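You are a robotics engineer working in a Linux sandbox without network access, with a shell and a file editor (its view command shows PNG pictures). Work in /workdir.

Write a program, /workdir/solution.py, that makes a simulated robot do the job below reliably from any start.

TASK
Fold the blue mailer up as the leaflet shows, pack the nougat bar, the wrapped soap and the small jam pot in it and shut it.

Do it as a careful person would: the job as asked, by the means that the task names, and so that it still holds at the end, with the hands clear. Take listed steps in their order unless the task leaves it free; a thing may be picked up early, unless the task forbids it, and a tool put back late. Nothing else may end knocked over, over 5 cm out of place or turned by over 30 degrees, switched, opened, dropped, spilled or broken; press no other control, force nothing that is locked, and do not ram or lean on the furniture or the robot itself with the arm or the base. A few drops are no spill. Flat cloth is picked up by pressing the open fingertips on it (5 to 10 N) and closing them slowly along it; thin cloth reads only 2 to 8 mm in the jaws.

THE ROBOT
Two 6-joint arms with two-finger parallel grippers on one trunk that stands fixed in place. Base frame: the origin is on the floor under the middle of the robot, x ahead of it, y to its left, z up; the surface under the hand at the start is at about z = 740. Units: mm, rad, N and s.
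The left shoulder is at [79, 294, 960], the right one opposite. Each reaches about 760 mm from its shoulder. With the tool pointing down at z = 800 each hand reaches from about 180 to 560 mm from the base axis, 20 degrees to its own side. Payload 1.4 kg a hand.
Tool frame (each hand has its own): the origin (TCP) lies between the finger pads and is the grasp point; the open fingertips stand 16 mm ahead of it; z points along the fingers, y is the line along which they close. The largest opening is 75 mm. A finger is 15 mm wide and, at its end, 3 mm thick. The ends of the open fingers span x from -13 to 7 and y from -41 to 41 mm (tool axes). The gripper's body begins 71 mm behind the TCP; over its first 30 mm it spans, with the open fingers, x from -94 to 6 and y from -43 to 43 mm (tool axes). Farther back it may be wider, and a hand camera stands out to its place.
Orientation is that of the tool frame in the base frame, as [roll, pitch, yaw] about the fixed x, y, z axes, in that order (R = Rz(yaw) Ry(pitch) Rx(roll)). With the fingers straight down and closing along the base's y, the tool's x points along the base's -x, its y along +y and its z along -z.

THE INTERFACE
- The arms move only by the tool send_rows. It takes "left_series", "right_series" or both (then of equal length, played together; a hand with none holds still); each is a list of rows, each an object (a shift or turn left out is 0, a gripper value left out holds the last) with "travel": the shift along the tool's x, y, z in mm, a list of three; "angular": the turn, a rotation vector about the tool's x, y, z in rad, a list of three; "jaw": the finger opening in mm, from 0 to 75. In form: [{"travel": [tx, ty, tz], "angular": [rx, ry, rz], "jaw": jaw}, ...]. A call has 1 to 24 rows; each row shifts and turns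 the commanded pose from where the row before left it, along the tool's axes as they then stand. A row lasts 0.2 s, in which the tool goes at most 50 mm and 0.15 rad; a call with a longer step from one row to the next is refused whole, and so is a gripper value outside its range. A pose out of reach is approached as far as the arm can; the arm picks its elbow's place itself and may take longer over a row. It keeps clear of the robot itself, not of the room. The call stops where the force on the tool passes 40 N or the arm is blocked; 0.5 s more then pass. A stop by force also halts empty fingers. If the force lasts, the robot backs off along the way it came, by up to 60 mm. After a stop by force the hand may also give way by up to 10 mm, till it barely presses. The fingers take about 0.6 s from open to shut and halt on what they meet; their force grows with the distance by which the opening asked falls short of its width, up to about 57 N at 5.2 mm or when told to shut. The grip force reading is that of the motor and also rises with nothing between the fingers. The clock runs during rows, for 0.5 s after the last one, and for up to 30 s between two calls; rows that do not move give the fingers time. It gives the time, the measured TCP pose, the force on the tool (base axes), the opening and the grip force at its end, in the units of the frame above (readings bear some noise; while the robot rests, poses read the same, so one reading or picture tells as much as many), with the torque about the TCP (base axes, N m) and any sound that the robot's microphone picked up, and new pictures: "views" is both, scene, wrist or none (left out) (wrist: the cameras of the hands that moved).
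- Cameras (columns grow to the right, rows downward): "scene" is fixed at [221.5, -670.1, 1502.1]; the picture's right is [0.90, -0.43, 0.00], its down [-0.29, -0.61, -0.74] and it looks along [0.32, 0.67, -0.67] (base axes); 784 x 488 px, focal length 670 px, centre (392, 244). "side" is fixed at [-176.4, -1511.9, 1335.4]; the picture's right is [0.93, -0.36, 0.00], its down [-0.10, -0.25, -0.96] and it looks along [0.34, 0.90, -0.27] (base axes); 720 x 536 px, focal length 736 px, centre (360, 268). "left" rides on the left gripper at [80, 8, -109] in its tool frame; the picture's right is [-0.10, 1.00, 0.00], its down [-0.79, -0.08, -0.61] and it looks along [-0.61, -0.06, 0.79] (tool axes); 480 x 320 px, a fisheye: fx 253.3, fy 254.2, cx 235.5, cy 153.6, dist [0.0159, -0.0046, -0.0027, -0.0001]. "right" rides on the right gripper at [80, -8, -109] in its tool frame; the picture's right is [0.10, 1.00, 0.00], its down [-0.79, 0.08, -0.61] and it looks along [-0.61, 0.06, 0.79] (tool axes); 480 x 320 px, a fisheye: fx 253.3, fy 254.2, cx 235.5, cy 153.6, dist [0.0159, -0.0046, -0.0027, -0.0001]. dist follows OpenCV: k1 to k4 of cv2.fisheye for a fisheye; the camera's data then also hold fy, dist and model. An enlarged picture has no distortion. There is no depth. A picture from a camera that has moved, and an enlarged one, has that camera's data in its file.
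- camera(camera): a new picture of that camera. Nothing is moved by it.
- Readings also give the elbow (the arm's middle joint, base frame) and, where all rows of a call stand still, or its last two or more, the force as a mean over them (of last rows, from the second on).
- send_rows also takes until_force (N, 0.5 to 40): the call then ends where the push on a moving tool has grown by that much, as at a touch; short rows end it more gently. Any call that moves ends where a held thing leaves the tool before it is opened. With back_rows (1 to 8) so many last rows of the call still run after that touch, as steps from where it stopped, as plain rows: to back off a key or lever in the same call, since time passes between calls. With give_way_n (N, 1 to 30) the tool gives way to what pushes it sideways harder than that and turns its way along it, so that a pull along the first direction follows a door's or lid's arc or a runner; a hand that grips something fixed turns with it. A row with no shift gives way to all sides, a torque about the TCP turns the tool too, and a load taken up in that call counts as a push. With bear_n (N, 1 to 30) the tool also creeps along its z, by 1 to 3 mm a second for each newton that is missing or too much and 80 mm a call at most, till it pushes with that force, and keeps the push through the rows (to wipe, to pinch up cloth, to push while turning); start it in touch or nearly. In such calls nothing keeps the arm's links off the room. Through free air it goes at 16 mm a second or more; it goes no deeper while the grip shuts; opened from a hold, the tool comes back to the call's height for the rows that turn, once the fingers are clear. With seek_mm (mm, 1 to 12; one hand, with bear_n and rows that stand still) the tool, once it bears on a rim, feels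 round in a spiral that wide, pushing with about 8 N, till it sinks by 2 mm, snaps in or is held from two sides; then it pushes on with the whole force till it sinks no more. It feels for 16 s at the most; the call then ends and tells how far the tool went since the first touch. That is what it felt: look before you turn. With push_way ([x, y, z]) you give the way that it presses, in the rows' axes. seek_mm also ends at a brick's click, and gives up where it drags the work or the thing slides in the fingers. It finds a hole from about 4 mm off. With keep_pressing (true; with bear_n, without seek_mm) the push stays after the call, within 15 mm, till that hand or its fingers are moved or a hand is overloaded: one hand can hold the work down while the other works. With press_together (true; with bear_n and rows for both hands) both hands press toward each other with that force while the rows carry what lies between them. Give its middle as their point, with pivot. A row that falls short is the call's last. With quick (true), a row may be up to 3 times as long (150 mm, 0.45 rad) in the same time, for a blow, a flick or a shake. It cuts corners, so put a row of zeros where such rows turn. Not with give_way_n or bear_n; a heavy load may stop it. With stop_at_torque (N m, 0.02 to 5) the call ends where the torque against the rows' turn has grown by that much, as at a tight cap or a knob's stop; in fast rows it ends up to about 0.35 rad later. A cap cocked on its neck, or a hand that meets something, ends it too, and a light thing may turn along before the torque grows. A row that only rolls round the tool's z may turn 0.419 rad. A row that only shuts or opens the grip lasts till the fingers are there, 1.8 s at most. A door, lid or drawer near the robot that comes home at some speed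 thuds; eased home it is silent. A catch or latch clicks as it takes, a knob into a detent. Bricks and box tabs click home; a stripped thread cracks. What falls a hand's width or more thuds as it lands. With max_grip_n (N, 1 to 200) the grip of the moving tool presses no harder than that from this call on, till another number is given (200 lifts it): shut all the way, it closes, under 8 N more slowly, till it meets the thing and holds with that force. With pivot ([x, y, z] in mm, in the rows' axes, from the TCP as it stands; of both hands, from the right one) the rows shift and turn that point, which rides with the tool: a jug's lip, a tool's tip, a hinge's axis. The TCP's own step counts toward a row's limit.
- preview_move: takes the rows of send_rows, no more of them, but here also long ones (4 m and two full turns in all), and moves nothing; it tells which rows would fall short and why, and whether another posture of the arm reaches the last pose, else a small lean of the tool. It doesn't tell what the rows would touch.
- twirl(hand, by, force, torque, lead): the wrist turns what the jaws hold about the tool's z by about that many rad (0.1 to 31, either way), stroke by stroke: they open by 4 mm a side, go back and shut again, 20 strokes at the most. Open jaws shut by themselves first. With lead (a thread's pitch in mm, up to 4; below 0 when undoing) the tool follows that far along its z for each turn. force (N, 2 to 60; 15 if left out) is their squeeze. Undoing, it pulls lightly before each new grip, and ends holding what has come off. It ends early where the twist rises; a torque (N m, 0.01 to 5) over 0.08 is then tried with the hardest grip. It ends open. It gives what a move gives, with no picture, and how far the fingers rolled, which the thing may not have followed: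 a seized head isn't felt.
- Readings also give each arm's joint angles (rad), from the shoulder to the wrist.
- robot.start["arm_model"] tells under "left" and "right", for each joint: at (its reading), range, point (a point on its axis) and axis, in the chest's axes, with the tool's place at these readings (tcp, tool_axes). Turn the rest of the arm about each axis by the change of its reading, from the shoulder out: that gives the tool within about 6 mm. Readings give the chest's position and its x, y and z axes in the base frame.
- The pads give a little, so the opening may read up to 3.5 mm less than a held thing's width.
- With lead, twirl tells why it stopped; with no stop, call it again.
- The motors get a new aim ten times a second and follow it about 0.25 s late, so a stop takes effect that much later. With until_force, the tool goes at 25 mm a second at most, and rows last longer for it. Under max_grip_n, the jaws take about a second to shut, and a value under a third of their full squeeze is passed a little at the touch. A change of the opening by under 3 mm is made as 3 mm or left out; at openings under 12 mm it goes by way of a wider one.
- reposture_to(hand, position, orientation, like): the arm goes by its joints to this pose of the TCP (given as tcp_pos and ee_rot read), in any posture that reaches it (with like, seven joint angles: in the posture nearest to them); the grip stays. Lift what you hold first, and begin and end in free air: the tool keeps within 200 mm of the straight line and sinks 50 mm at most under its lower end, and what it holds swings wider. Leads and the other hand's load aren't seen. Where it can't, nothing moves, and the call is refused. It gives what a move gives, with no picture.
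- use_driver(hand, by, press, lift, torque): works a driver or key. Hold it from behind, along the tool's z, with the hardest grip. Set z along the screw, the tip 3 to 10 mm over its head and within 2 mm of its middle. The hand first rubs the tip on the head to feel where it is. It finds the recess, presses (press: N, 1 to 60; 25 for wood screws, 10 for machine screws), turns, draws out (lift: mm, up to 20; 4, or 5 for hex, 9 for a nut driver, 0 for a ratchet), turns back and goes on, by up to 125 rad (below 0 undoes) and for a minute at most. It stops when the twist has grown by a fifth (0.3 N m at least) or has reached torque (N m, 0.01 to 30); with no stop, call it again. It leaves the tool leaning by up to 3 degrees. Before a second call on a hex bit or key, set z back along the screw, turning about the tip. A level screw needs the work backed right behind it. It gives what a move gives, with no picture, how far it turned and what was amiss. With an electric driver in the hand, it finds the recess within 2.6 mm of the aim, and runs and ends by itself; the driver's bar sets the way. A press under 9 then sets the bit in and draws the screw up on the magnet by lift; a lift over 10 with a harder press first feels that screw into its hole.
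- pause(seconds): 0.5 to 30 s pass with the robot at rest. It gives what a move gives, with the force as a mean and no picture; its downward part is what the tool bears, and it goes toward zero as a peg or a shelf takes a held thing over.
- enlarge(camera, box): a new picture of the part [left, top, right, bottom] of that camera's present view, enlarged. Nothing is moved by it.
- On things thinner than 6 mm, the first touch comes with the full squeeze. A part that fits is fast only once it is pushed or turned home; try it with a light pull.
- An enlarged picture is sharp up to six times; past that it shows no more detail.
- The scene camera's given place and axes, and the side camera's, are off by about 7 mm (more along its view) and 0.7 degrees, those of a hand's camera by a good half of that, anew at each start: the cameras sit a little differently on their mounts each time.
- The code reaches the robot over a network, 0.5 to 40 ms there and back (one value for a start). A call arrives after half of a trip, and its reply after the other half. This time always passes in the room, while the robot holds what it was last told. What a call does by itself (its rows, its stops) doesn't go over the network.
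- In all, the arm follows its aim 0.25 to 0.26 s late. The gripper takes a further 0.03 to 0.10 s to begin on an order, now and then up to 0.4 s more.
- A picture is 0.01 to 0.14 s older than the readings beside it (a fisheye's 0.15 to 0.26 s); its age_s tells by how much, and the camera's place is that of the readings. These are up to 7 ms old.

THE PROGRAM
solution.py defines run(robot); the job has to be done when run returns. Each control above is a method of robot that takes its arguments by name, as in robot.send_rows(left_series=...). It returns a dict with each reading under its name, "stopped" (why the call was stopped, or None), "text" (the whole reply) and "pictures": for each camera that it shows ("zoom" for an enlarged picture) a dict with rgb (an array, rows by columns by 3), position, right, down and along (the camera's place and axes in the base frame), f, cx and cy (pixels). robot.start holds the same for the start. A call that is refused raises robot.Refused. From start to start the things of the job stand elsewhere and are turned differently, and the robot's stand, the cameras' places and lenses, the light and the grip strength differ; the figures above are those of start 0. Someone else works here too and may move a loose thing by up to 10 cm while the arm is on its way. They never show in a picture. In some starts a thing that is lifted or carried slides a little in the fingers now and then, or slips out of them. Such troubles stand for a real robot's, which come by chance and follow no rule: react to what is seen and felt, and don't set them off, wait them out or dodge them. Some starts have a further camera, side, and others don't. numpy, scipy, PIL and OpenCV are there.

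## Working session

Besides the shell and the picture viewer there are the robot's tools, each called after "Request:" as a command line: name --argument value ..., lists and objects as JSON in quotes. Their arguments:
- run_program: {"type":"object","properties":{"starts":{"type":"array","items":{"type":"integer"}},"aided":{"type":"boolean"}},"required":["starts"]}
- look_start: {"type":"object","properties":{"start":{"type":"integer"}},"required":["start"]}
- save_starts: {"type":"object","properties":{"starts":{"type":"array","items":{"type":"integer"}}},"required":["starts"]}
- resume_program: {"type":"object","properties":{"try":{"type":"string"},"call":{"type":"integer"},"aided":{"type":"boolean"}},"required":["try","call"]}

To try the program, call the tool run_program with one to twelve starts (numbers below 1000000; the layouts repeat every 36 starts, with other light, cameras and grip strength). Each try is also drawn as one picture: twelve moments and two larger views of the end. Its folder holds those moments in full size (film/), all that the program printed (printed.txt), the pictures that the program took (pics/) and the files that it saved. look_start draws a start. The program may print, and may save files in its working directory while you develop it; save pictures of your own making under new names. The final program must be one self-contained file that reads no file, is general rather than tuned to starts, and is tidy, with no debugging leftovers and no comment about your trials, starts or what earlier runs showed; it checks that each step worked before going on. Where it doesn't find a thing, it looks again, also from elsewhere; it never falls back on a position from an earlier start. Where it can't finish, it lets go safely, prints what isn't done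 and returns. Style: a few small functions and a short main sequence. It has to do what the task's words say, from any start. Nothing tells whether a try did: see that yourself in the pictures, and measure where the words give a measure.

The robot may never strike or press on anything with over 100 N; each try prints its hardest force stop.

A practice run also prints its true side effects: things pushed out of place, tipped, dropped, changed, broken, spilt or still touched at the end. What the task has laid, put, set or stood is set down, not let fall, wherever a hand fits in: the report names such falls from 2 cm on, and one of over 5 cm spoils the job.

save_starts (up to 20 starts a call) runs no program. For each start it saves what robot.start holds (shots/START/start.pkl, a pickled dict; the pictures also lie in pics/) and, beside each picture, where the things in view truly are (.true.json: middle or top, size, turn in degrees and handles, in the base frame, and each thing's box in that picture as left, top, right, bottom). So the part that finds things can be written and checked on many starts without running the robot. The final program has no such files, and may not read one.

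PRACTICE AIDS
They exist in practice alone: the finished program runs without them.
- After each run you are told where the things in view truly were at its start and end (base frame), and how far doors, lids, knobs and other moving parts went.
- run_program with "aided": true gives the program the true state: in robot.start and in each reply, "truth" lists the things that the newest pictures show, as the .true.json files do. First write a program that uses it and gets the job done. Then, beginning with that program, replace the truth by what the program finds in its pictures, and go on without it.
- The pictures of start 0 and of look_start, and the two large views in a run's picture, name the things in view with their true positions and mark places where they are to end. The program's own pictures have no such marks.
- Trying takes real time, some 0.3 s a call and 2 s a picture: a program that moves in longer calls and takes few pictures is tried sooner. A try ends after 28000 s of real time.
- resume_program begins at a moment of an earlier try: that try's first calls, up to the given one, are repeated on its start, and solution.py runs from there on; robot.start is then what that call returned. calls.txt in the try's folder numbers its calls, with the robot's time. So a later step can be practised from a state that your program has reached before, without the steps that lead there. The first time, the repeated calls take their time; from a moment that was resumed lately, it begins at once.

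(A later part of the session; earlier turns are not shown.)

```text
truly, at the end (base frame, mm): blue mailer middle [410.0, -80.0, 741.0], turned -90.0 degrees; nougat bar middle [414.0, -81.0, 751.0], turned -1.0 degrees; blue mailer inside top [414.0, -80.0, 743.0], turned -90.0 degrees; wrapped soap middle [416.0, -37.0, 753.0], turned 179.0 degrees; small jam pot middle [406.0, -127.0, 758.0], turned 107.0 degrees; blue mailer right wall top middle [410.0, -170.0, 803.0], turned to 81.1 degrees (shut 90.0, open 0.0); blue mailer right front ear middle [378.0, -170.0, 771.0], turned to 89.5 degrees (shut 90.0, open 0.0); blue mailer right outer wall middle [410.0, -173.0, 772.0], turned to 89.6 degrees (shut 90.0, open 0.0); blue mailer right inner wall middle [410.0, -166.0, 774.0], turned to 98.1 degrees (shut 90.0, open 0.0); blue mailer right lid wing middle [410.0, -160.0, 778.0], turned to 93.8 degrees (shut 90.0, open 0.0); blue mailer right back ear middle [441.0, -170.0, 770.0], turned to 89.5 degrees (shut 90.0, open 0.0); blue mailer lid middle [410.0, -80.0, 800.0], turned to 91.2 degrees (shut 90.0, open 0.0); blue mailer front wall middle [353.0, -80.0, 772.0], turned to 89.1 degrees (shut 90.0, open 0.0); blue mailer tuck flap middle [356.0, -80.0, 771.0], turned to 88.4 degrees (shut 90.0, open 0.0); blue mailer back wall middle [466.0, -80.0, 772.0], turned to 91.3 degrees (shut 90.0, open 0.0); blue mailer left wall top middle [410.0, 10.0, 803.0], turned to 79.6 degrees (shut 90.0, open 0.0)
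truly, parts that move: blue mailer front wall turns from 90 (shut) to 0 (open) degrees: 0 at the start, 0 to 138.1 on the way, 89.1 at the end; blue mailer left front ear turns from 90 (shut) to 0 (open) degrees: -0 at the start, -2.8 to 166.7 on the way, 89.5 at the end; blue mailer left outer wall turns from 90 (shut) to 0 (open) degrees: -0 at the start, -5.1 to 90.5 on the way, 89.6 at the end; blue mailer right front ear turns from 90 (shut) to 0 (open) degrees: -0 at the start, -2.9 to 172 on the way, 89.5 at the end; blue mailer left wall top turns from 90 (shut) to 0 (open) degrees: 0 at the start, -1.2 to 80.1 on the way, 79.6 at the end; blue mailer left inner wall turns from 90 (shut) to 0 (open) degrees: 0 at the start, -0.5 to 124.6 on the way, 99.6 at the end; blue mailer right outer wall turns from 90 (shut) to 0 (open) degrees: -0 at the start, -1.2 to 90.4 on the way, 89.6 at the end; blue mailer back wall turns from 90 (shut) to 0 (open) degrees: -0 at the start, -0.1 to 92.4 on the way, 91.3 at the end
The mailer is folded, packed and shut.

start 330: the program ran to its end; ended at 552 s after 351 calls; force stops 0; side effects: none; picture: runs/100_start330/film.png
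truly, at the start (base frame, mm): blue mailer middle [442.0, -148.0, 741.0], turned -97.0 degrees; nougat bar middle [647.0, 109.0, 748.0], turned 25.0 degrees; blue mailer inside top [446.0, -148.0, 743.0], turned -97.0 degrees; wrapped soap middle [545.0, 145.0, 750.0], turned 156.0 degrees; small jam pot middle [462.0, 127.0, 755.0], turned -52.0 degrees; blue mailer front wall middle [356.0, -137.0, 741.0], turned to -0.0 degrees (shut 90.0, open 0.0); blue mailer left front ear middle [372.0, -23.0, 741.0], turned to -0.0 degrees (shut 90.0, open 0.0); blue mailer right front ear middle [343.0, -251.0, 741.0], turned to -0.0 degrees (shut 90.0, open 0.0); blue mailer left outer wall middle [458.0, -25.0, 741.0], turned to -0.0 degrees (shut 90.0, open 0.0); blue mailer right outer wall middle [426.0, -271.0, 741.0], turned to -0.0 degrees (shut 90.0, open 0.0); blue mailer left wall top middle [462.0, 9.0, 741.0], turned to -0.0 degrees (shut 90.0, open 0.0); blue mailer right wall top middle [422.0, -304.0, 741.0], turned to 0.0 degrees (shut 90.0, open 0.0); blue mailer back wall middle [529.0, -159.0, 741.0], turned to -0.0 degrees (shut 90.0, open 0.0); blue mailer left inner wall middle [466.0, 42.0, 741.0], turned to 0.0 degrees (shut 90.0, open 0.0); blue mailer left back ear middle [542.0, -44.0, 741.0], turned to 0.0 degrees (shut 90.0, open 0.0); blue mailer right inner wall middle [418.0, -337.0, 741.0], turned to 0.0 degrees (shut 90.0, open 0.0)
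truly, at the end (base frame, mm): blue mailer middle [385.0, -86.0, 741.0], turned -91.0 degrees; nougat bar middle [387.0, -88.0, 751.0], turned -2.0 degrees; blue mailer inside top [389.0, -86.0, 743.0], turned -91.0 degrees; wrapped soap middle [392.0, -42.0, 753.0], turned 178.0 degrees; small jam pot middle [380.0, -136.0, 758.0], turned -31.0 degrees; blue mailer right wall top middle [384.0, -176.0, 803.0], turned to 82.2 degrees (shut 90.0, open 0.0); blue mailer right front ear middle [352.0, -176.0, 771.0], turned to 89.5 degrees (shut 90.0, open 0.0); blue mailer right outer wall middle [384.0, -179.0, 772.0], turned to 89.6 degrees (shut 90.0, open 0.0); blue mailer right inner wall middle [384.0, -172.0, 773.0], turned to 97.0 degrees (shut 90.0, open 0.0); blue mailer right lid wing middle [385.0, -167.0, 778.0], turned to 92.1 degrees (shut 90.0, open 0.0); blue mailer right back ear middle [415.0, -176.0, 770.0], turned to 89.5 degrees (shut 90.0, open 0.0); blue mailer lid middle [385.0, -86.0, 800.0], turned to 91.2 degrees (shut 90.0, open 0.0); blue mailer front wall middle [328.0, -85.0, 772.0], turned to 89.1 degrees (shut 90.0, open 0.0); blue mailer tuck flap middle [331.0, -85.0, 771.0], turned to 88.4 degrees (shut 90.0, open 0.0); blue mailer back wall middle [441.0, -86.0, 772.0], turned to 91.3 degrees (shut 90.0, open 0.0); blue mailer left wall top middle [386.0, 4.0, 803.0], turned to 80.6 degrees (shut 90.0, open 0.0)
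truly, parts that move: blue mailer front wall turns from 90 (shut) to 0 (open) degrees: -0 at the start, -0 to 138.6 on the way, 89.1 at the end; blue mailer left front ear turns from 90 (shut) to 0 (open) degrees: -0 at the start, -3 to 166.3 on the way, 89.5 at the end; blue mailer right front ear turns from 90 (shut) to 0 (open) degrees: -0 at the start, -3.1 to 172 on the way, 89.5 at the end; blue mailer left outer wall turns from 90 (shut) to 0 (open) degrees: -0 at the start, -5.5 to 90.5 on the way, 89.6 at the end; blue mailer right outer wall turns from 90 (shut) to 0 (open) degrees: -0 at the start, -1.3 to 90.4 on the way, 89.6 at the end; blue mailer left wall top turns from 90 (shut) to 0 (open) degrees: -0 at the start, -1.2 to 80.7 on the way, 80.6 at the end; blue mailer right wall top turns from 90 (shut) to 0 (open) degrees: 0 at the start, -0.1 to 97.6 on the way, 82.2 at the end; blue mailer back wall turns from 90 (shut) to 0 (open) degrees: -0 at the start, -0.8 to 92.4 on the way, 91.3 at the end
The mailer is folded, packed and shut.

start 331: the program ran to its end; ended at 593 s after 390 calls; force stops 0; side effects: none; picture: runs/100_start331/film.png
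truly, at the start (base frame, mm): blue mailer middle [463.0, -234.0, 741.0], turned -98.0 degrees; nougat bar middle [375.0, 46.0, 748.0], turned 15.0 degrees; blue mailer inside top [467.0, -235.0, 743.0], turned -98.0 degrees; wrapped soap middle [508.0, 44.0, 750.0], turned -66.0 degrees; small jam pot middle [357.0, 123.0, 755.0], turned -169.0 degrees; blue mailer front wall middle [377.0, -222.0, 741.0], turned to 0.0 degrees (shut 90.0, open 0.0); blue mailer right front ear middle [362.0, -336.0, 741.0], turned to -0.0 degrees (shut 90.0, open 0.0); blue mailer left front ear middle [394.0, -108.0, 741.0], turned to -0.0 degrees (shut 90.0, open 0.0); blue mailer right outer wall middle [445.0, -357.0, 741.0], turned to -0.0 degrees (shut 90.0, open 0.0); blue mailer left outer wall middle [481.0, -112.0, 741.0], turned to -0.0 degrees (shut 90.0, open 0.0); blue mailer right wall top middle [440.0, -391.0, 741.0], turned to 0.0 degrees (shut 90.0, open 0.0); blue mailer left wall top middle [485.0, -78.0, 741.0], turned to 0.0 degrees (shut 90.0, open 0.0); blue mailer back wall middle [549.0, -247.0, 741.0], turned to -0.0 degrees (shut 90.0, open 0.0); blue mailer right inner wall middle [435.0, -423.0, 741.0], turned to 0.0 degrees (shut 90.0, open 0.0); blue mailer left inner wall middle [490.0, -45.0, 741.0], turned to 0.0 degrees (shut 90.0, open 0.0); blue mailer right back ear middle [531.0, -360.0, 741.0], turned to 0.0 degrees (shut 90.0, open 0.0)
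truly, at the end (base frame, mm): blue mailer middle [402.0, -74.0, 741.0], turned -90.0 degrees; nougat bar middle [403.0, -74.0, 751.0], turned 0.0 degrees; blue mailer inside top [406.0, -74.0, 743.0], turned -90.0 degrees; wrapped soap middle [404.0, -32.0, 753.0], turned 0.0 degrees; small jam pot middle [396.0, -120.0, 758.0], turned -142.0 degrees; blue mailer right wall top middle [402.0, -164.0, 803.0], turned to 81.2 degrees (shut 90.0, open 0.0); blue mailer right front ear middle [370.0, -164.0, 771.0], turned to 89.5 degrees (shut 90.0, open 0.0); blue mailer right outer wall middle [402.0, -167.0, 772.0], turned to 89.6 degrees (shut 90.0, open 0.0); blue mailer right inner wall middle [402.0, -160.0, 774.0], turned to 98.0 degrees (shut 90.0, open 0.0); blue mailer right lid wing middle [403.0, -155.0, 778.0], turned to 91.9 degrees (shut 90.0, open 0.0); blue mailer right back ear middle [433.0, -164.0, 770.0], turned to 89.5 degrees (shut 90.0, open 0.0); blue mailer front wall middle [345.0, -74.0, 772.0], turned to 89.1 degrees (shut 90.0, open 0.0); blue mailer lid middle [402.0, -74.0, 800.0], turned to 91.2 degrees (shut 90.0, open 0.0); blue mailer tuck flap middle [348.0, -74.0, 771.0], turned to 88.4 degrees (shut 90.0, open 0.0); blue mailer back wall middle [458.0, -73.0, 772.0], turned to 91.3 degrees (shut 90.0, open 0.0); blue mailer left wall top middle [402.0, 17.0, 803.0], turned to 79.6 degrees (shut 90.0, open 0.0)
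truly, parts that move: blue mailer front wall turns from 90 (shut) to 0 (open) degrees: 0 at the start, -0.4 to 138 on the way, 89.1 at the end; blue mailer right front ear turns from 90 (shut) to 0 (open) degrees: -0 at the start, -2.4 to 172 on the way, 89.5 at the end; blue mailer left front ear turns from 90 (shut) to 0 (open) degrees: -0 at the start, -2.4 to 169.8 on the way, 89.5 at the end; blue mailer right outer wall turns from 90 (shut) to 0 (open) degrees: -0 at the start, -1.1 to 90.4 on the way, 89.6 at the end; blue mailer left outer wall turns from 90 (shut) to 0 (open) degrees: -0 at the start, -4.6 to 90.5 on the way, 89.6 at the end; blue mailer right wall top turns from 90 (shut) to 0 (open) degrees: 0 at the start, 0 to 99.1 on the way, 81.2 at the end; blue mailer left wall top turns from 90 (shut) to 0 (open) degrees: 0 at the start, -1 to 80 on the way, 79.6 at the end; blue mailer back wall turns from 90 (shut) to 0 (open) degrees: -0 at the start, -2.5 to 92.4 on the way, 91.3 at the end
The mailer is folded, packed and shut.

start 332: the program ran to its end; ended at 526 s after 332 calls; force stops 0; side effects: none; picture: runs/100_start332/film.png
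truly, at the start (base frame, mm): blue mailer middle [456.0, -181.0, 741.0], turned -95.0 degrees; nougat bar middle [486.0, 140.0, 748.0], turned 116.0 degrees; blue mailer inside top [460.0, -181.0, 743.0], turned -95.0 degrees; wrapped soap middle [684.0, 50.0, 750.0], turned 136.0 degrees; small jam pot middle [680.0, 146.0, 755.0], turned -144.0 degrees; blue mailer front wall middle [369.0, -173.0, 741.0], turned to 0.0 degrees (shut 90.0, open 0.0); blue mailer right front ear middle [359.0, -287.0, 741.0], turned to -0.0 degrees (shut 90.0, open 0.0); blue mailer left front ear middle [381.0, -58.0, 741.0], turned to -0.0 degrees (shut 90.0, open 0.0); blue mailer right outer wall middle [444.0, -304.0, 741.0], turned to -0.0 degrees (shut 90.0, open 0.0); blue mailer left outer wall middle [468.0, -58.0, 741.0], turned to -0.0 degrees (shut 90.0, open 0.0); blue mailer right wall top middle [441.0, -338.0, 741.0], turned to 0.0 degrees (shut 90.0, open 0.0); blue mailer back wall middle [542.0, -189.0, 741.0], turned to -0.0 degrees (shut 90.0, open 0.0); blue mailer left wall top middle [471.0, -24.0, 741.0], turned to 0.0 degrees (shut 90.0, open 0.0); blue mailer right inner wall middle [437.0, -371.0, 741.0], turned to 0.0 degrees (shut 90.0, open 0.0); blue mailer right back ear middle [530.0, -304.0, 741.0], turned to 0.0 degrees (shut 90.0, open 0.0); blue mailer left inner wall middle [474.0, 9.0, 741.0], turned to 0.0 degrees (shut 90.0, open 0.0)
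truly, at the end (base frame, mm): blue mailer middle [402.0, -85.0, 741.0], turned -89.0 degrees; nougat bar middle [408.0, -83.0, 751.0], turned 179.0 degrees; blue mailer inside top [406.0, -85.0, 743.0], turned -89.0 degrees; wrapped soap middle [406.0, -46.0, 753.0], turned -180.0 degrees; small jam pot middle [407.0, -128.0, 758.0], turned -129.0 degrees; blue mailer right wall top middle [404.0, -175.0, 803.0], turned to 81.7 degrees (shut 90.0, open 0.0); blue mailer right front ear middle [372.0, -176.0, 771.0], turned to 89.5 degrees (shut 90.0, open 0.0); blue mailer right outer wall middle [404.0, -178.0, 772.0], turned to 89.6 degrees (shut 90.0, open 0.0); blue mailer right inner wall middle [404.0, -171.0, 773.0], turned to 97.5 degrees (shut 90.0, open 0.0); blue mailer right lid wing middle [404.0, -166.0, 778.0], turned to 92.3 degrees (shut 90.0, open 0.0); blue mailer right back ear middle [435.0, -174.0, 770.0], turned to 89.5 degrees (shut 90.0, open 0.0); blue mailer lid middle [402.0, -85.0, 800.0], turned to 91.2 degrees (shut 90.0, open 0.0); blue mailer front wall middle [345.0, -86.0, 772.0], turned to 89.1 degrees (shut 90.0, open 0.0); blue mailer tuck flap middle [348.0, -86.0, 771.0], turned to 88.4 degrees (shut 90.0, open 0.0); blue mailer back wall middle [458.0, -84.0, 772.0], turned to 91.2 degrees (shut 90.0, open 0.0); blue mailer left wall top middle [400.0, 5.0, 803.0], turned to 80.4 degrees (shut 90.0, open 0.0)
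truly, parts that move: blue mailer front wall turns from 90 (shut) to 0 (open) degrees: 0 at the start, 0 to 138.3 on the way, 89.1 at the end; blue mailer right front ear turns from 90 (shut) to 0 (open) degrees: -0 at the start, -2.9 to 172 on the way, 89.5 at the end; blue mailer left front ear turns from 90 (shut) to 0 (open) degrees: -0 at the start, -2.8 to 166.5 on the way, 89.5 at the end; blue mailer right outer wall turns from 90 (shut) to 0 (open) degrees: -0 at the start, -1.3 to 90.4 on the way, 89.6 at the end; blue mailer left outer wall turns from 90 (shut) to 0 (open) degrees: -0 at the start, -4 to 90.5 on the way, 89.6 at the end; blue mailer right wall top turns from 90 (shut) to 0 (open) degrees: 0 at the start, 0 to 99.1 on the way, 81.7 at the end; blue mailer back wall turns from 90 (shut) to 0 (open) degrees: -0 at the start, -1.2 to 91.3 on the way, 91.2 at the end; blue mailer left wall top turns from 90 (shut) to 0 (open) degrees: 0 at the start, -0.3 to 80.6 on the way, 80.4 at the end
The mailer is folded, packed and shut.

start 333: the program ran to its end; ended at 591 s after 380 calls; force stops 2, the hardest at 40 N; side effects: none; picture: runs/100_start333/film.png
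truly, at the start (base frame, mm): blue mailer middle [318.0, -105.0, 741.0], turned -128.0 degrees; nougat bar middle [407.0, 189.0, 748.0], turned -56.0 degrees; blue mailer inside top [321.0, -107.0, 743.0], turned -128.0 degrees; wrapped soap middle [219.0, 210.0, 750.0], turned 26.0 degrees; small jam pot middle [326.0, 184.0, 755.0], turned -81.0 degrees; blue mailer front wall middle [249.0, -52.0, 741.0], turned to 0.0 degrees (shut 90.0, open 0.0); blue mailer left front ear middle [320.0, 39.0, 741.0], turned to -0.0 degrees (shut 90.0, open 0.0); blue mailer left inner wall middle [434.0, 47.0, 741.0], turned to 0.0 degrees (shut 90.0, open 0.0); blue mailer right front ear middle [180.0, -144.0, 741.0], turned to -0.0 degrees (shut 90.0, open 0.0); blue mailer right outer wall middle [242.0, -203.0, 741.0], turned to -0.0 degrees (shut 90.0, open 0.0); blue mailer left wall top middle [414.0, 21.0, 741.0], turned to 0.0 degrees (shut 90.0, open 0.0); blue mailer back wall middle [387.0, -158.0, 741.0], turned to -0.0 degrees (shut 90.0, open 0.0); blue mailer right wall top middle [221.0, -230.0, 741.0], turned to 0.0 degrees (shut 90.0, open 0.0); blue mailer left outer wall middle [393.0, -6.0, 741.0], turned to -0.0 degrees (shut 90.0, open 0.0); blue mailer right back ear middle [315.0, -248.0, 741.0], turned to 0.0 degrees (shut 90.0, open 0.0); blue mailer right inner wall middle [201.0, -256.0, 741.0], turned to 0.0 degrees (shut 90.0, open 0.0)
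truly, at the end (base frame, mm): blue mailer middle [397.0, -83.0, 741.0], turned -91.0 degrees; nougat bar middle [400.0, -83.0, 751.0], turned 0.0 degrees; blue mailer inside top [401.0, -83.0, 743.0], turned -91.0 degrees; wrapped soap middle [403.0, -41.0, 753.0], turned 0.0 degrees; small jam pot middle [394.0, -129.0, 758.0], turned -29.0 degrees; blue mailer right wall top middle [395.0, -173.0, 803.0], turned to 81.4 degrees (shut 90.0, open 0.0); blue mailer right front ear middle [363.0, -172.0, 771.0], turned to 89.5 degrees (shut 90.0, open 0.0); blue mailer right outer wall middle [395.0, -176.0, 772.0], turned to 89.6 degrees (shut 90.0, open 0.0); blue mailer right inner wall middle [395.0, -169.0, 774.0], turned to 97.8 degrees (shut 90.0, open 0.0); blue mailer right lid wing middle [396.0, -164.0, 778.0], turned to 91.8 degrees (shut 90.0, open 0.0); blue mailer right back ear middle [426.0, -173.0, 770.0], turned to 89.5 degrees (shut 90.0, open 0.0); blue mailer lid middle [397.0, -83.0, 800.0], turned to 91.2 degrees (shut 90.0, open 0.0); blue mailer front wall middle [340.0, -82.0, 772.0], turned to 89.1 degrees (shut 90.0, open 0.0); blue mailer tuck flap middle [343.0, -82.0, 771.0], turned to 88.4 degrees (shut 90.0, open 0.0); blue mailer back wall middle [452.0, -83.0, 772.0], turned to 91.3 degrees (shut 90.0, open 0.0); blue mailer left wall top middle [398.0, 7.0, 803.0], turned to 79.9 degrees (shut 90.0, open 0.0)
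truly, parts that move: blue mailer front wall turns from 90 (shut) to 0 (open) degrees: 0 at the start, 0 to 138.4 on the way, 89.1 at the end; blue mailer left front ear turns from 90 (shut) to 0 (open) degrees: -0 at the start, -2.9 to 165.1 on the way, 89.5 at the end; blue mailer left inner wall turns from 90 (shut) to 0 (open) degrees: 0 at the start, -0.4 to 125 on the way, 99.3 at the end; blue mailer right front ear turns from 90 (shut) to 0 (open) degrees: -0 at the start, -2.9 to 172 on the way, 89.5 at the end; blue mailer right outer wall turns from 90 (shut) to 0 (open) degrees: -0 at the start, -1.2 to 90.4 on the way, 89.6 at the end; blue mailer left wall top turns from 90 (shut) to 0 (open) degrees: 0 at the start, -0.8 to 80 on the way, 79.9 at the end; blue mailer back wall turns from 90 (shut) to 0 (open) degrees: -0 at the start, -2 to 92.4 on the way, 91.3 at the end; blue mailer right wall top turns from 90 (shut) to 0 (open) degrees: 0 at the start, 0 to 99.3 on the way, 81.4 at the end
The mailer is folded, packed and shut.

start 334: the program ran to its end; ended at 578 s after 358 calls; force stops 0; side effects: none; picture: runs/100_start334/film.png
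truly, at the start (base frame, mm): blue mailer middle [474.0, -308.0, 741.0], turned -117.0 degrees; nougat bar middle [711.0, -30.0, 748.0], turned 100.0 degrees; blue mailer inside top [478.0, -310.0, 743.0], turned -117.0 degrees; wrapped soap middle [497.0, 14.0, 750.0], turned 66.0 degrees; small jam pot middle [417.0, -14.0, 755.0], turned -51.0 degrees; blue mailer right front ear middle [346.0, -373.0, 741.0], turned to -0.0 degrees (shut 90.0, open 0.0); blue mailer front wall middle [397.0, -269.0, 741.0], turned to 0.0 degrees (shut 90.0, open 0.0); blue mailer right outer wall middle [418.0, -419.0, 741.0], turned to -0.0 degrees (shut 90.0, open 0.0); blue mailer left front ear middle [449.0, -167.0, 741.0], turned to -0.0 degrees (shut 90.0, open 0.0); blue mailer right wall top middle [403.0, -449.0, 741.0], turned to 0.0 degrees (shut 90.0, open 0.0); blue mailer right inner wall middle [388.0, -479.0, 741.0], turned to 0.0 degrees (shut 90.0, open 0.0); blue mailer left outer wall middle [530.0, -198.0, 741.0], turned to -0.0 degrees (shut 90.0, open 0.0); blue mailer right back ear middle [499.0, -450.0, 741.0], turned to 0.0 degrees (shut 90.0, open 0.0); blue mailer back wall middle [552.0, -348.0, 741.0], turned to -0.0 degrees (shut 90.0, open 0.0); blue mailer left wall top middle [545.0, -168.0, 741.0], turned to 0.0 degrees (shut 90.0, open 0.0); blue mailer left inner wall middle [560.0, -138.0, 741.0], turned to 0.0 degrees (shut 90.0, open 0.0)
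truly, at the end (base frame, mm): blue mailer middle [401.0, -82.0, 741.0], turned -90.0 degrees; nougat bar middle [407.0, -85.0, 751.0], turned 179.0 degrees; blue mailer inside top [405.0, -82.0, 743.0], turned -90.0 degrees; wrapped soap middle [406.0, -41.0, 753.0], turned 178.0 degrees; small jam pot middle [395.0, -133.0, 758.0], turned 6.0 degrees; blue mailer right wall top middle [401.0, -172.0, 803.0], turned to 81.6 degrees (shut 90.0, open 0.0); blue mailer right front ear middle [369.0, -172.0, 771.0], turned to 89.5 degrees (shut 90.0, open 0.0); blue mailer right outer wall middle [401.0, -175.0, 772.0], turned to 89.6 degrees (shut 90.0, open 0.0); blue mailer right inner wall middle [401.0, -168.0, 773.0], turned to 97.6 degrees (shut 90.0, open 0.0); blue mailer right lid wing middle [401.0, -163.0, 778.0], turned to 92.1 degrees (shut 90.0, open 0.0); blue mailer right back ear middle [432.0, -172.0, 770.0], turned to 89.5 degrees (shut 90.0, open 0.0); blue mailer front wall middle [344.0, -82.0, 772.0], turned to 89.2 degrees (shut 90.0, open 0.0); blue mailer tuck flap middle [347.0, -82.0, 771.0], turned to 88.4 degrees (shut 90.0, open 0.0); blue mailer lid middle [402.0, -82.0, 800.0], turned to 91.2 degrees (shut 90.0, open 0.0); blue mailer back wall middle [457.0, -82.0, 772.0], turned to 91.2 degrees (shut 90.0, open 0.0); blue mailer left wall top middle [402.0, 8.0, 803.0], turned to 80.0 degrees (shut 90.0, open 0.0)
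truly, parts that move: blue mailer right front ear turns from 90 (shut) to 0 (open) degrees: -0 at the start, -3.2 to 172 on the way, 89.5 at the end; blue mailer front wall turns from 90 (shut) to 0 (open) degrees: 0 at the start, 0 to 138.4 on the way, 89.2 at the end; blue mailer right outer wall turns from 90 (shut) to 0 (open) degrees: -0 at the start, -1.3 to 90.4 on the way, 89.6 at the end; blue mailer left front ear turns from 90 (shut) to 0 (open) degrees: -0 at the start, -3.2 to 165.2 on the way, 89.5 at the end; blue mailer right wall top turns from 90 (shut) to 0 (open) degrees: 0 at the start, -0.1 to 98.6 on the way, 81.6 at the end; blue mailer right inner wall turns from 90 (shut) to 0 (open) degrees: 0 at the start, 0 to 108 on the way, 97.6 at the end; blue mailer left outer wall turns from 90 (shut) to 0 (open) degrees: -0 at the start, -4.7 to 90.5 on the way, 89.6 at the end; blue mailer right back ear turns from 90 (shut) to 0 (open) degrees: 0 at the start, -1.3 to 172 on the way, 89.5 at the end
The mailer is folded, packed and shut.

start 335: the program ran to its end; ended at 596 s after 373 calls; force stops 1, the hardest at 40 N; side effects: none; picture: runs/100_start335/film.png
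truly, at the start (base frame, mm): blue mailer middle [442.0, -174.0, 741.0], turned -101.0 degrees; nougat bar middle [494.0, 120.0, 748.0], turned 67.0 degrees; blue mailer inside top [446.0, -175.0, 743.0], turned -101.0 degrees; wrapped soap middle [675.0, 66.0, 750.0], turned 96.0 degrees; small jam pot middle [560.0, 26.0, 755.0], turned -177.0 degrees; blue mailer front wall middle [357.0, -158.0, 741.0], turned to 0.0 degrees (shut 90.0, open 0.0); blue mailer right front ear middle [336.0, -272.0, 741.0], turned to -0.0 degrees (shut 90.0, open 0.0); blue mailer right outer wall middle [419.0, -296.0, 741.0], turned to -0.0 degrees (shut 90.0, open 0.0); blue mailer left front ear middle [379.0, -46.0, 741.0], turned to -0.0 degrees (shut 90.0, open 0.0); blue mailer right wall top middle [413.0, -330.0, 741.0], turned to 0.0 degrees (shut 90.0, open 0.0); blue mailer left inner wall middle [477.0, 13.0, 741.0], turned to 0.0 degrees (shut 90.0, open 0.0); blue mailer right inner wall middle [406.0, -362.0, 741.0], turned to 0.0 degrees (shut 90.0, open 0.0); blue mailer back wall middle [528.0, -191.0, 741.0], turned to -0.0 degrees (shut 90.0, open 0.0); blue mailer left outer wall middle [465.0, -53.0, 741.0], turned to -0.0 degrees (shut 90.0, open 0.0); blue mailer left wall top middle [471.0, -19.0, 741.0], turned to 0.0 degrees (shut 90.0, open 0.0); blue mailer right back ear middle [505.0, -303.0, 741.0], turned to 0.0 degrees (shut 90.0, open 0.0)
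truly, at the end (base frame, mm): blue mailer middle [408.0, -87.0, 741.0], turned -90.0 degrees; nougat bar middle [407.0, -85.0, 751.0], turned -1.0 degrees; blue mailer inside top [412.0, -87.0, 743.0], turned -90.0 degrees; wrapped soap middle [415.0, -43.0, 753.0], turned -1.0 degrees; small jam pot middle [406.0, -128.0, 758.0], turned -149.0 degrees; blue mailer right wall top middle [408.0, -177.0, 803.0], turned to 81.6 degrees (shut 90.0, open 0.0); blue mailer right front ear middle [376.0, -177.0, 771.0], turned to 89.5 degrees (shut 90.0, open 0.0); blue mailer right outer wall middle [407.0, -180.0, 772.0], turned to 89.6 degrees (shut 90.0, open 0.0); blue mailer right inner wall middle [408.0, -173.0, 774.0], turned to 97.6 degrees (shut 90.0, open 0.0); blue mailer right lid wing middle [408.0, -168.0, 778.0], turned to 91.5 degrees (shut 90.0, open 0.0); blue mailer right back ear middle [438.0, -177.0, 770.0], turned to 89.5 degrees (shut 90.0, open 0.0); blue mailer lid middle [408.0, -87.0, 800.0], turned to 91.2 degrees (shut 90.0, open 0.0); blue mailer front wall middle [351.0, -86.0, 772.0], turned to 89.1 degrees (shut 90.0, open 0.0); blue mailer tuck flap middle [354.0, -86.0, 771.0], turned to 88.4 degrees (shut 90.0, open 0.0); blue mailer back wall middle [464.0, -87.0, 772.0], turned to 91.3 degrees (shut 90.0, open 0.0); blue mailer left wall top middle [409.0, 3.0, 803.0], turned to 80.7 degrees (shut 90.0, open 0.0)
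truly, parts that move: blue mailer front wall turns from 90 (shut) to 0 (open) degrees: 0 at the start, 0 to 139.2 on the way, 89.1 at the end; blue mailer right front ear turns from 90 (shut) to 0 (open) degrees: -0 at the start, -3.7 to 172 on the way, 89.5 at the end; blue mailer right outer wall turns from 90 (shut) to 0 (open) degrees: -0 at the start, -1.6 to 90.4 on the way, 89.6 at the end; blue mailer left front ear turns from 90 (shut) to 0 (open) degrees: -0 at the start, -3.6 to 165.5 on the way, 89.5 at the end; blue mailer right wall top turns from 90 (shut) to 0 (open) degrees: 0 at the start, 0 to 99.1 on the way, 81.6 at the end; blue mailer left inner wall turns from 90 (shut) to 0 (open) degrees: 0 at the start, -0.7 to 125.8 on the way, 98.5 at the end; blue mailer right inner wall turns from 90 (shut) to 0 (open) degrees: 0 at the start, 0 to 109.4 on the way, 97.6 at the end; blue mailer back wall turns from 90 (shut) to 0 (open) degrees: -0 at the start, -0.6 to 92.4 on the way, 91.3 at the end
The mailer is folded, packed and shut.
```

View /workdir/runs/100_start333/film.png

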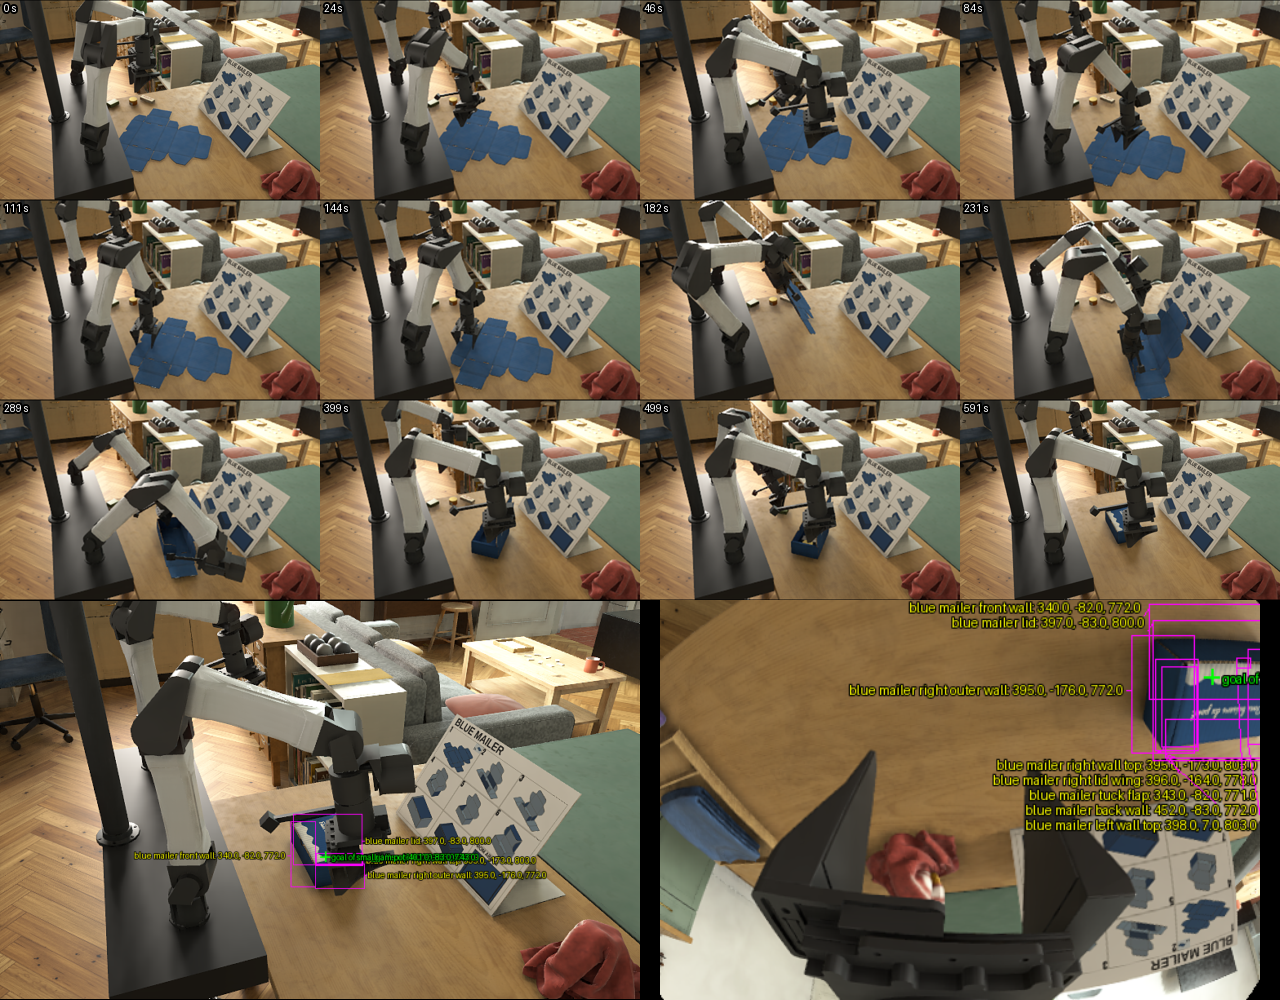

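Request:
run_program --starts '[336,337,338,339,340,341,342,343,344,345,346,347]'

```text
start 336: the program ran to its end; ended at 540 s after 332 calls; force stops 0; side effects: none; picture: runs/101_start336/film.png
truly, at the start (base frame, mm): blue mailer middle [382.0, -132.0, 741.0], turned -85.0 degrees; nougat bar middle [708.0, 197.0, 748.0], turned -157.0 degrees; blue mailer inside top [386.0, -132.0, 743.0], turned -85.0 degrees; wrapped soap middle [549.0, 117.0, 750.0], turned 129.0 degrees; small jam pot middle [385.0, 209.0, 755.0], turned 110.0 degrees; blue mailer front wall middle [296.0, -141.0, 741.0], turned to -0.0 degrees (shut 90.0, open 0.0); blue mailer left front ear middle [286.0, -26.0, 741.0], turned to -0.0 degrees (shut 90.0, open 0.0); blue mailer left outer wall middle [371.0, -9.0, 741.0], turned to -0.0 degrees (shut 90.0, open 0.0); blue mailer left wall top middle [368.0, 25.0, 741.0], turned to 0.0 degrees (shut 90.0, open 0.0); blue mailer back wall middle [469.0, -124.0, 741.0], turned to -0.0 degrees (shut 90.0, open 0.0); blue mailer right front ear middle [308.0, -255.0, 741.0], turned to -0.0 degrees (shut 90.0, open 0.0); blue mailer left inner wall middle [365.0, 58.0, 741.0], turned to 0.0 degrees (shut 90.0, open 0.0); blue mailer left back ear middle [457.0, -10.0, 741.0], turned to 0.0 degrees (shut 90.0, open 0.0); blue mailer right outer wall middle [394.0, -256.0, 741.0], turned to -0.0 degrees (shut 90.0, open 0.0); blue mailer right wall top middle [397.0, -290.0, 741.0], turned to 0.0 degrees (shut 90.0, open 0.0); blue mailer right back ear middle [478.0, -239.0, 741.0], turned to 0.0 degrees (shut 90.0, open 0.0)
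truly, at the end (base frame, mm): blue mailer middle [398.0, -86.0, 741.0], turned -89.0 degrees; nougat bar middle [401.0, -87.0, 751.0], turned 179.0 degrees; blue mailer inside top [402.0, -86.0, 743.0], turned -89.0 degrees; wrapped soap middle [402.0, -39.0, 753.0], turned 179.0 degrees; small jam pot middle [397.0, -135.0, 758.0], turned 125.0 degrees; blue mailer right wall top middle [399.0, -176.0, 803.0], turned to 81.6 degrees (shut 90.0, open 0.0); blue mailer right front ear middle [367.0, -176.0, 771.0], turned to 89.5 degrees (shut 90.0, open 0.0); blue mailer right outer wall middle [399.0, -179.0, 772.0], turned to 89.6 degrees (shut 90.0, open 0.0); blue mailer right inner wall middle [399.0, -172.0, 774.0], turned to 97.6 degrees (shut 90.0, open 0.0); blue mailer right lid wing middle [400.0, -167.0, 778.0], turned to 92.6 degrees (shut 90.0, open 0.0); blue mailer right back ear middle [430.0, -175.0, 770.0], turned to 89.5 degrees (shut 90.0, open 0.0); blue mailer lid middle [398.0, -86.0, 800.0], turned to 91.2 degrees (shut 90.0, open 0.0); blue mailer front wall middle [341.0, -86.0, 772.0], turned to 89.1 degrees (shut 90.0, open 0.0); blue mailer tuck flap middle [344.0, -86.0, 771.0], turned to 88.4 degrees (shut 90.0, open 0.0); blue mailer back wall middle [454.0, -85.0, 772.0], turned to 91.2 degrees (shut 90.0, open 0.0); blue mailer left wall top middle [397.0, 5.0, 803.0], turned to 79.5 degrees (shut 90.0, open 0.0)
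truly, parts that move: blue mailer front wall turns from 90 (shut) to 0 (open) degrees: -0 at the start, -0 to 137.7 on the way, 89.1 at the end; blue mailer left front ear turns from 90 (shut) to 0 (open) degrees: -0 at the start, -2.3 to 166.1 on the way, 89.5 at the end; blue mailer left outer wall turns from 90 (shut) to 0 (open) degrees: -0 at the start, -4.2 to 90.5 on the way, 89.6 at the end; blue mailer left wall top turns from 90 (shut) to 0 (open) degrees: 0 at the start, -0.8 to 80.2 on the way, 79.5 at the end; blue mailer back wall turns from 90 (shut) to 0 (open) degrees: -0 at the start, -2.3 to 136.7 on the way, 91.2 at the end; blue mailer right front ear turns from 90 (shut) to 0 (open) degrees: -0 at the start, -2.3 to 172 on the way, 89.5 at the end; blue mailer left inner wall turns from 90 (shut) to 0 (open) degrees: 0 at the start, -0.4 to 124.7 on the way, 99.7 at the end; blue mailer left back ear turns from 90 (shut) to 0 (open) degrees: 0 at the start, -0.7 to 171.9 on the way, 89.5 at the end
The mailer is folded, packed and shut.

start 337: the program ran to its end; ended at 507 s after 321 calls; force stops 0; side effects: none; picture: runs/101_start337/film.png
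truly, at the start (base frame, mm): blue mailer middle [434.0, -195.0, 741.0], turned -101.0 degrees; nougat bar middle [609.0, 118.0, 748.0], turned 167.0 degrees; blue mailer inside top [438.0, -196.0, 743.0], turned -101.0 degrees; wrapped soap middle [506.0, 79.0, 750.0], turned -102.0 degrees; small jam pot middle [393.0, 58.0, 755.0], turned 103.0 degrees; blue mailer front wall middle [349.0, -179.0, 741.0], turned to -0.0 degrees (shut 90.0, open 0.0); blue mailer right front ear middle [328.0, -292.0, 741.0], turned to -0.0 degrees (shut 90.0, open 0.0); blue mailer right outer wall middle [411.0, -317.0, 741.0], turned to -0.0 degrees (shut 90.0, open 0.0); blue mailer right wall top middle [405.0, -350.0, 741.0], turned to 0.0 degrees (shut 90.0, open 0.0); blue mailer back wall middle [520.0, -211.0, 741.0], turned to -0.0 degrees (shut 90.0, open 0.0); blue mailer right back ear middle [497.0, -324.0, 741.0], turned to 0.0 degrees (shut 90.0, open 0.0); blue mailer right inner wall middle [398.0, -383.0, 741.0], turned to 0.0 degrees (shut 90.0, open 0.0); blue mailer left front ear middle [371.0, -66.0, 741.0], turned to -0.0 degrees (shut 90.0, open 0.0); blue mailer left outer wall middle [457.0, -73.0, 741.0], turned to -0.0 degrees (shut 90.0, open 0.0); blue mailer left back ear middle [539.0, -98.0, 741.0], turned to 0.0 degrees (shut 90.0, open 0.0); blue mailer left wall top middle [463.0, -40.0, 741.0], turned to 0.0 degrees (shut 90.0, open 0.0)
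truly, at the end (base frame, mm): blue mailer middle [392.0, -86.0, 741.0], turned -90.0 degrees; nougat bar middle [395.0, -86.0, 751.0], turned -180.0 degrees; blue mailer inside top [396.0, -86.0, 743.0], turned -90.0 degrees; wrapped soap middle [393.0, -41.0, 753.0], turned -1.0 degrees; small jam pot middle [386.0, -135.0, 758.0], turned 138.0 degrees; blue mailer right wall top middle [393.0, -176.0, 803.0], turned to 82.2 degrees (shut 90.0, open 0.0); blue mailer right front ear middle [361.0, -176.0, 771.0], turned to 89.5 degrees (shut 90.0, open 0.0); blue mailer right outer wall middle [393.0, -180.0, 772.0], turned to 89.6 degrees (shut 90.0, open 0.0); blue mailer right inner wall middle [392.0, -173.0, 773.0], turned to 97.1 degrees (shut 90.0, open 0.0); blue mailer right lid wing middle [393.0, -167.0, 778.0], turned to 92.1 degrees (shut 90.0, open 0.0); blue mailer right back ear middle [423.0, -176.0, 770.0], turned to 89.5 degrees (shut 90.0, open 0.0); blue mailer lid middle [392.0, -86.0, 800.0], turned to 91.2 degrees (shut 90.0, open 0.0); blue mailer front wall middle [335.0, -87.0, 772.0], turned to 89.1 degrees (shut 90.0, open 0.0); blue mailer tuck flap middle [338.0, -87.0, 771.0], turned to 88.4 degrees (shut 90.0, open 0.0); blue mailer back wall middle [448.0, -86.0, 772.0], turned to 91.3 degrees (shut 90.0, open 0.0); blue mailer left wall top middle [391.0, 4.0, 803.0], turned to 79.3 degrees (shut 90.0, open 0.0)
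truly, parts that move: blue mailer front wall turns from 90 (shut) to 0 (open) degrees: -0 at the start, -0 to 138.9 on the way, 89.1 at the end; blue mailer right front ear turns from 90 (shut) to 0 (open) degrees: -0 at the start, -3.6 to 172 on the way, 89.5 at the end; blue mailer right outer wall turns from 90 (shut) to 0 (open) degrees: -0 at the start, -1.4 to 90.4 on the way, 89.6 at the end; blue mailer right wall top turns from 90 (shut) to 0 (open) degrees: 0 at the start, 0 to 99.2 on the way, 82.2 at the end; blue mailer back wall turns from 90 (shut) to 0 (open) degrees: -0 at the start, -0 to 92.4 on the way, 91.3 at the end; blue mailer right back ear turns from 90 (shut) to 0 (open) degrees: 0 at the start, -1.3 to 172 on the way, 89.5 at the end; blue mailer right inner wall turns from 90 (shut) to 0 (open) degrees: 0 at the start, 0 to 108.6 on the way, 97.1 at the end; blue mailer left front ear turns from 90 (shut) to 0 (open) degrees: -0 at the start, -3.6 to 165 on the way, 89.5 at the end
The mailer is folded, packed and shut.

start 338: the program ran to its end; ended at 548 s after 346 calls; force stops 0; side effects: none; picture: runs/101_start338/film.png
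truly, at the start (base frame, mm): blue mailer middle [340.0, -13.0, 741.0], turned -85.0 degrees; nougat bar middle [656.0, 179.0, 748.0], turned 156.0 degrees; blue mailer inside top [344.0, -12.0, 743.0], turned -85.0 degrees; wrapped soap middle [426.0, 208.0, 750.0], turned -96.0 degrees; small jam pot middle [552.0, 200.0, 755.0], turned -74.0 degrees; blue mailer front wall middle [253.0, -20.0, 741.0], turned to 0.0 degrees (shut 90.0, open 0.0); blue mailer right front ear middle [264.0, -134.0, 741.0], turned to -0.0 degrees (shut 90.0, open 0.0); blue mailer left inner wall middle [324.0, 178.0, 741.0], turned to 0.0 degrees (shut 90.0, open 0.0); blue mailer right outer wall middle [350.0, -136.0, 741.0], turned to -0.0 degrees (shut 90.0, open 0.0); blue mailer left front ear middle [245.0, 95.0, 741.0], turned to -0.0 degrees (shut 90.0, open 0.0); blue mailer left wall top middle [327.0, 145.0, 741.0], turned to 0.0 degrees (shut 90.0, open 0.0); blue mailer right wall top middle [352.0, -170.0, 741.0], turned to 0.0 degrees (shut 90.0, open 0.0); blue mailer left outer wall middle [330.0, 111.0, 741.0], turned to -0.0 degrees (shut 90.0, open 0.0); blue mailer back wall middle [427.0, -6.0, 741.0], turned to -0.0 degrees (shut 90.0, open 0.0); blue mailer right back ear middle [434.0, -120.0, 741.0], turned to 0.0 degrees (shut 90.0, open 0.0); blue mailer left back ear middle [416.0, 109.0, 741.0], turned to 0.0 degrees (shut 90.0, open 0.0)
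truly, at the end (base frame, mm): blue mailer middle [390.0, -85.0, 741.0], turned -91.0 degrees; nougat bar middle [393.0, -87.0, 751.0], turned 178.0 degrees; blue mailer inside top [394.0, -85.0, 743.0], turned -91.0 degrees; wrapped soap middle [397.0, -41.0, 753.0], turned -3.0 degrees; small jam pot middle [385.0, -135.0, 758.0], turned -50.0 degrees; blue mailer right wall top middle [388.0, -176.0, 803.0], turned to 80.6 degrees (shut 90.0, open 0.0); blue mailer right front ear middle [356.0, -175.0, 771.0], turned to 89.5 degrees (shut 90.0, open 0.0); blue mailer right outer wall middle [388.0, -179.0, 772.0], turned to 89.6 degrees (shut 90.0, open 0.0); blue mailer right inner wall middle [388.0, -172.0, 774.0], turned to 98.6 degrees (shut 90.0, open 0.0); blue mailer right lid wing middle [389.0, -166.0, 778.0], turned to 92.9 degrees (shut 90.0, open 0.0); blue mailer right back ear middle [419.0, -176.0, 770.0], turned to 89.5 degrees (shut 90.0, open 0.0); blue mailer lid middle [391.0, -85.0, 800.0], turned to 91.2 degrees (shut 90.0, open 0.0); blue mailer front wall middle [334.0, -84.0, 772.0], turned to 89.1 degrees (shut 90.0, open 0.0); blue mailer tuck flap middle [337.0, -84.0, 771.0], turned to 88.4 degrees (shut 90.0, open 0.0); blue mailer back wall middle [446.0, -87.0, 772.0], turned to 91.3 degrees (shut 90.0, open 0.0); blue mailer left wall top middle [393.0, 5.0, 803.0], turned to 80.1 degrees (shut 90.0, open 0.0)
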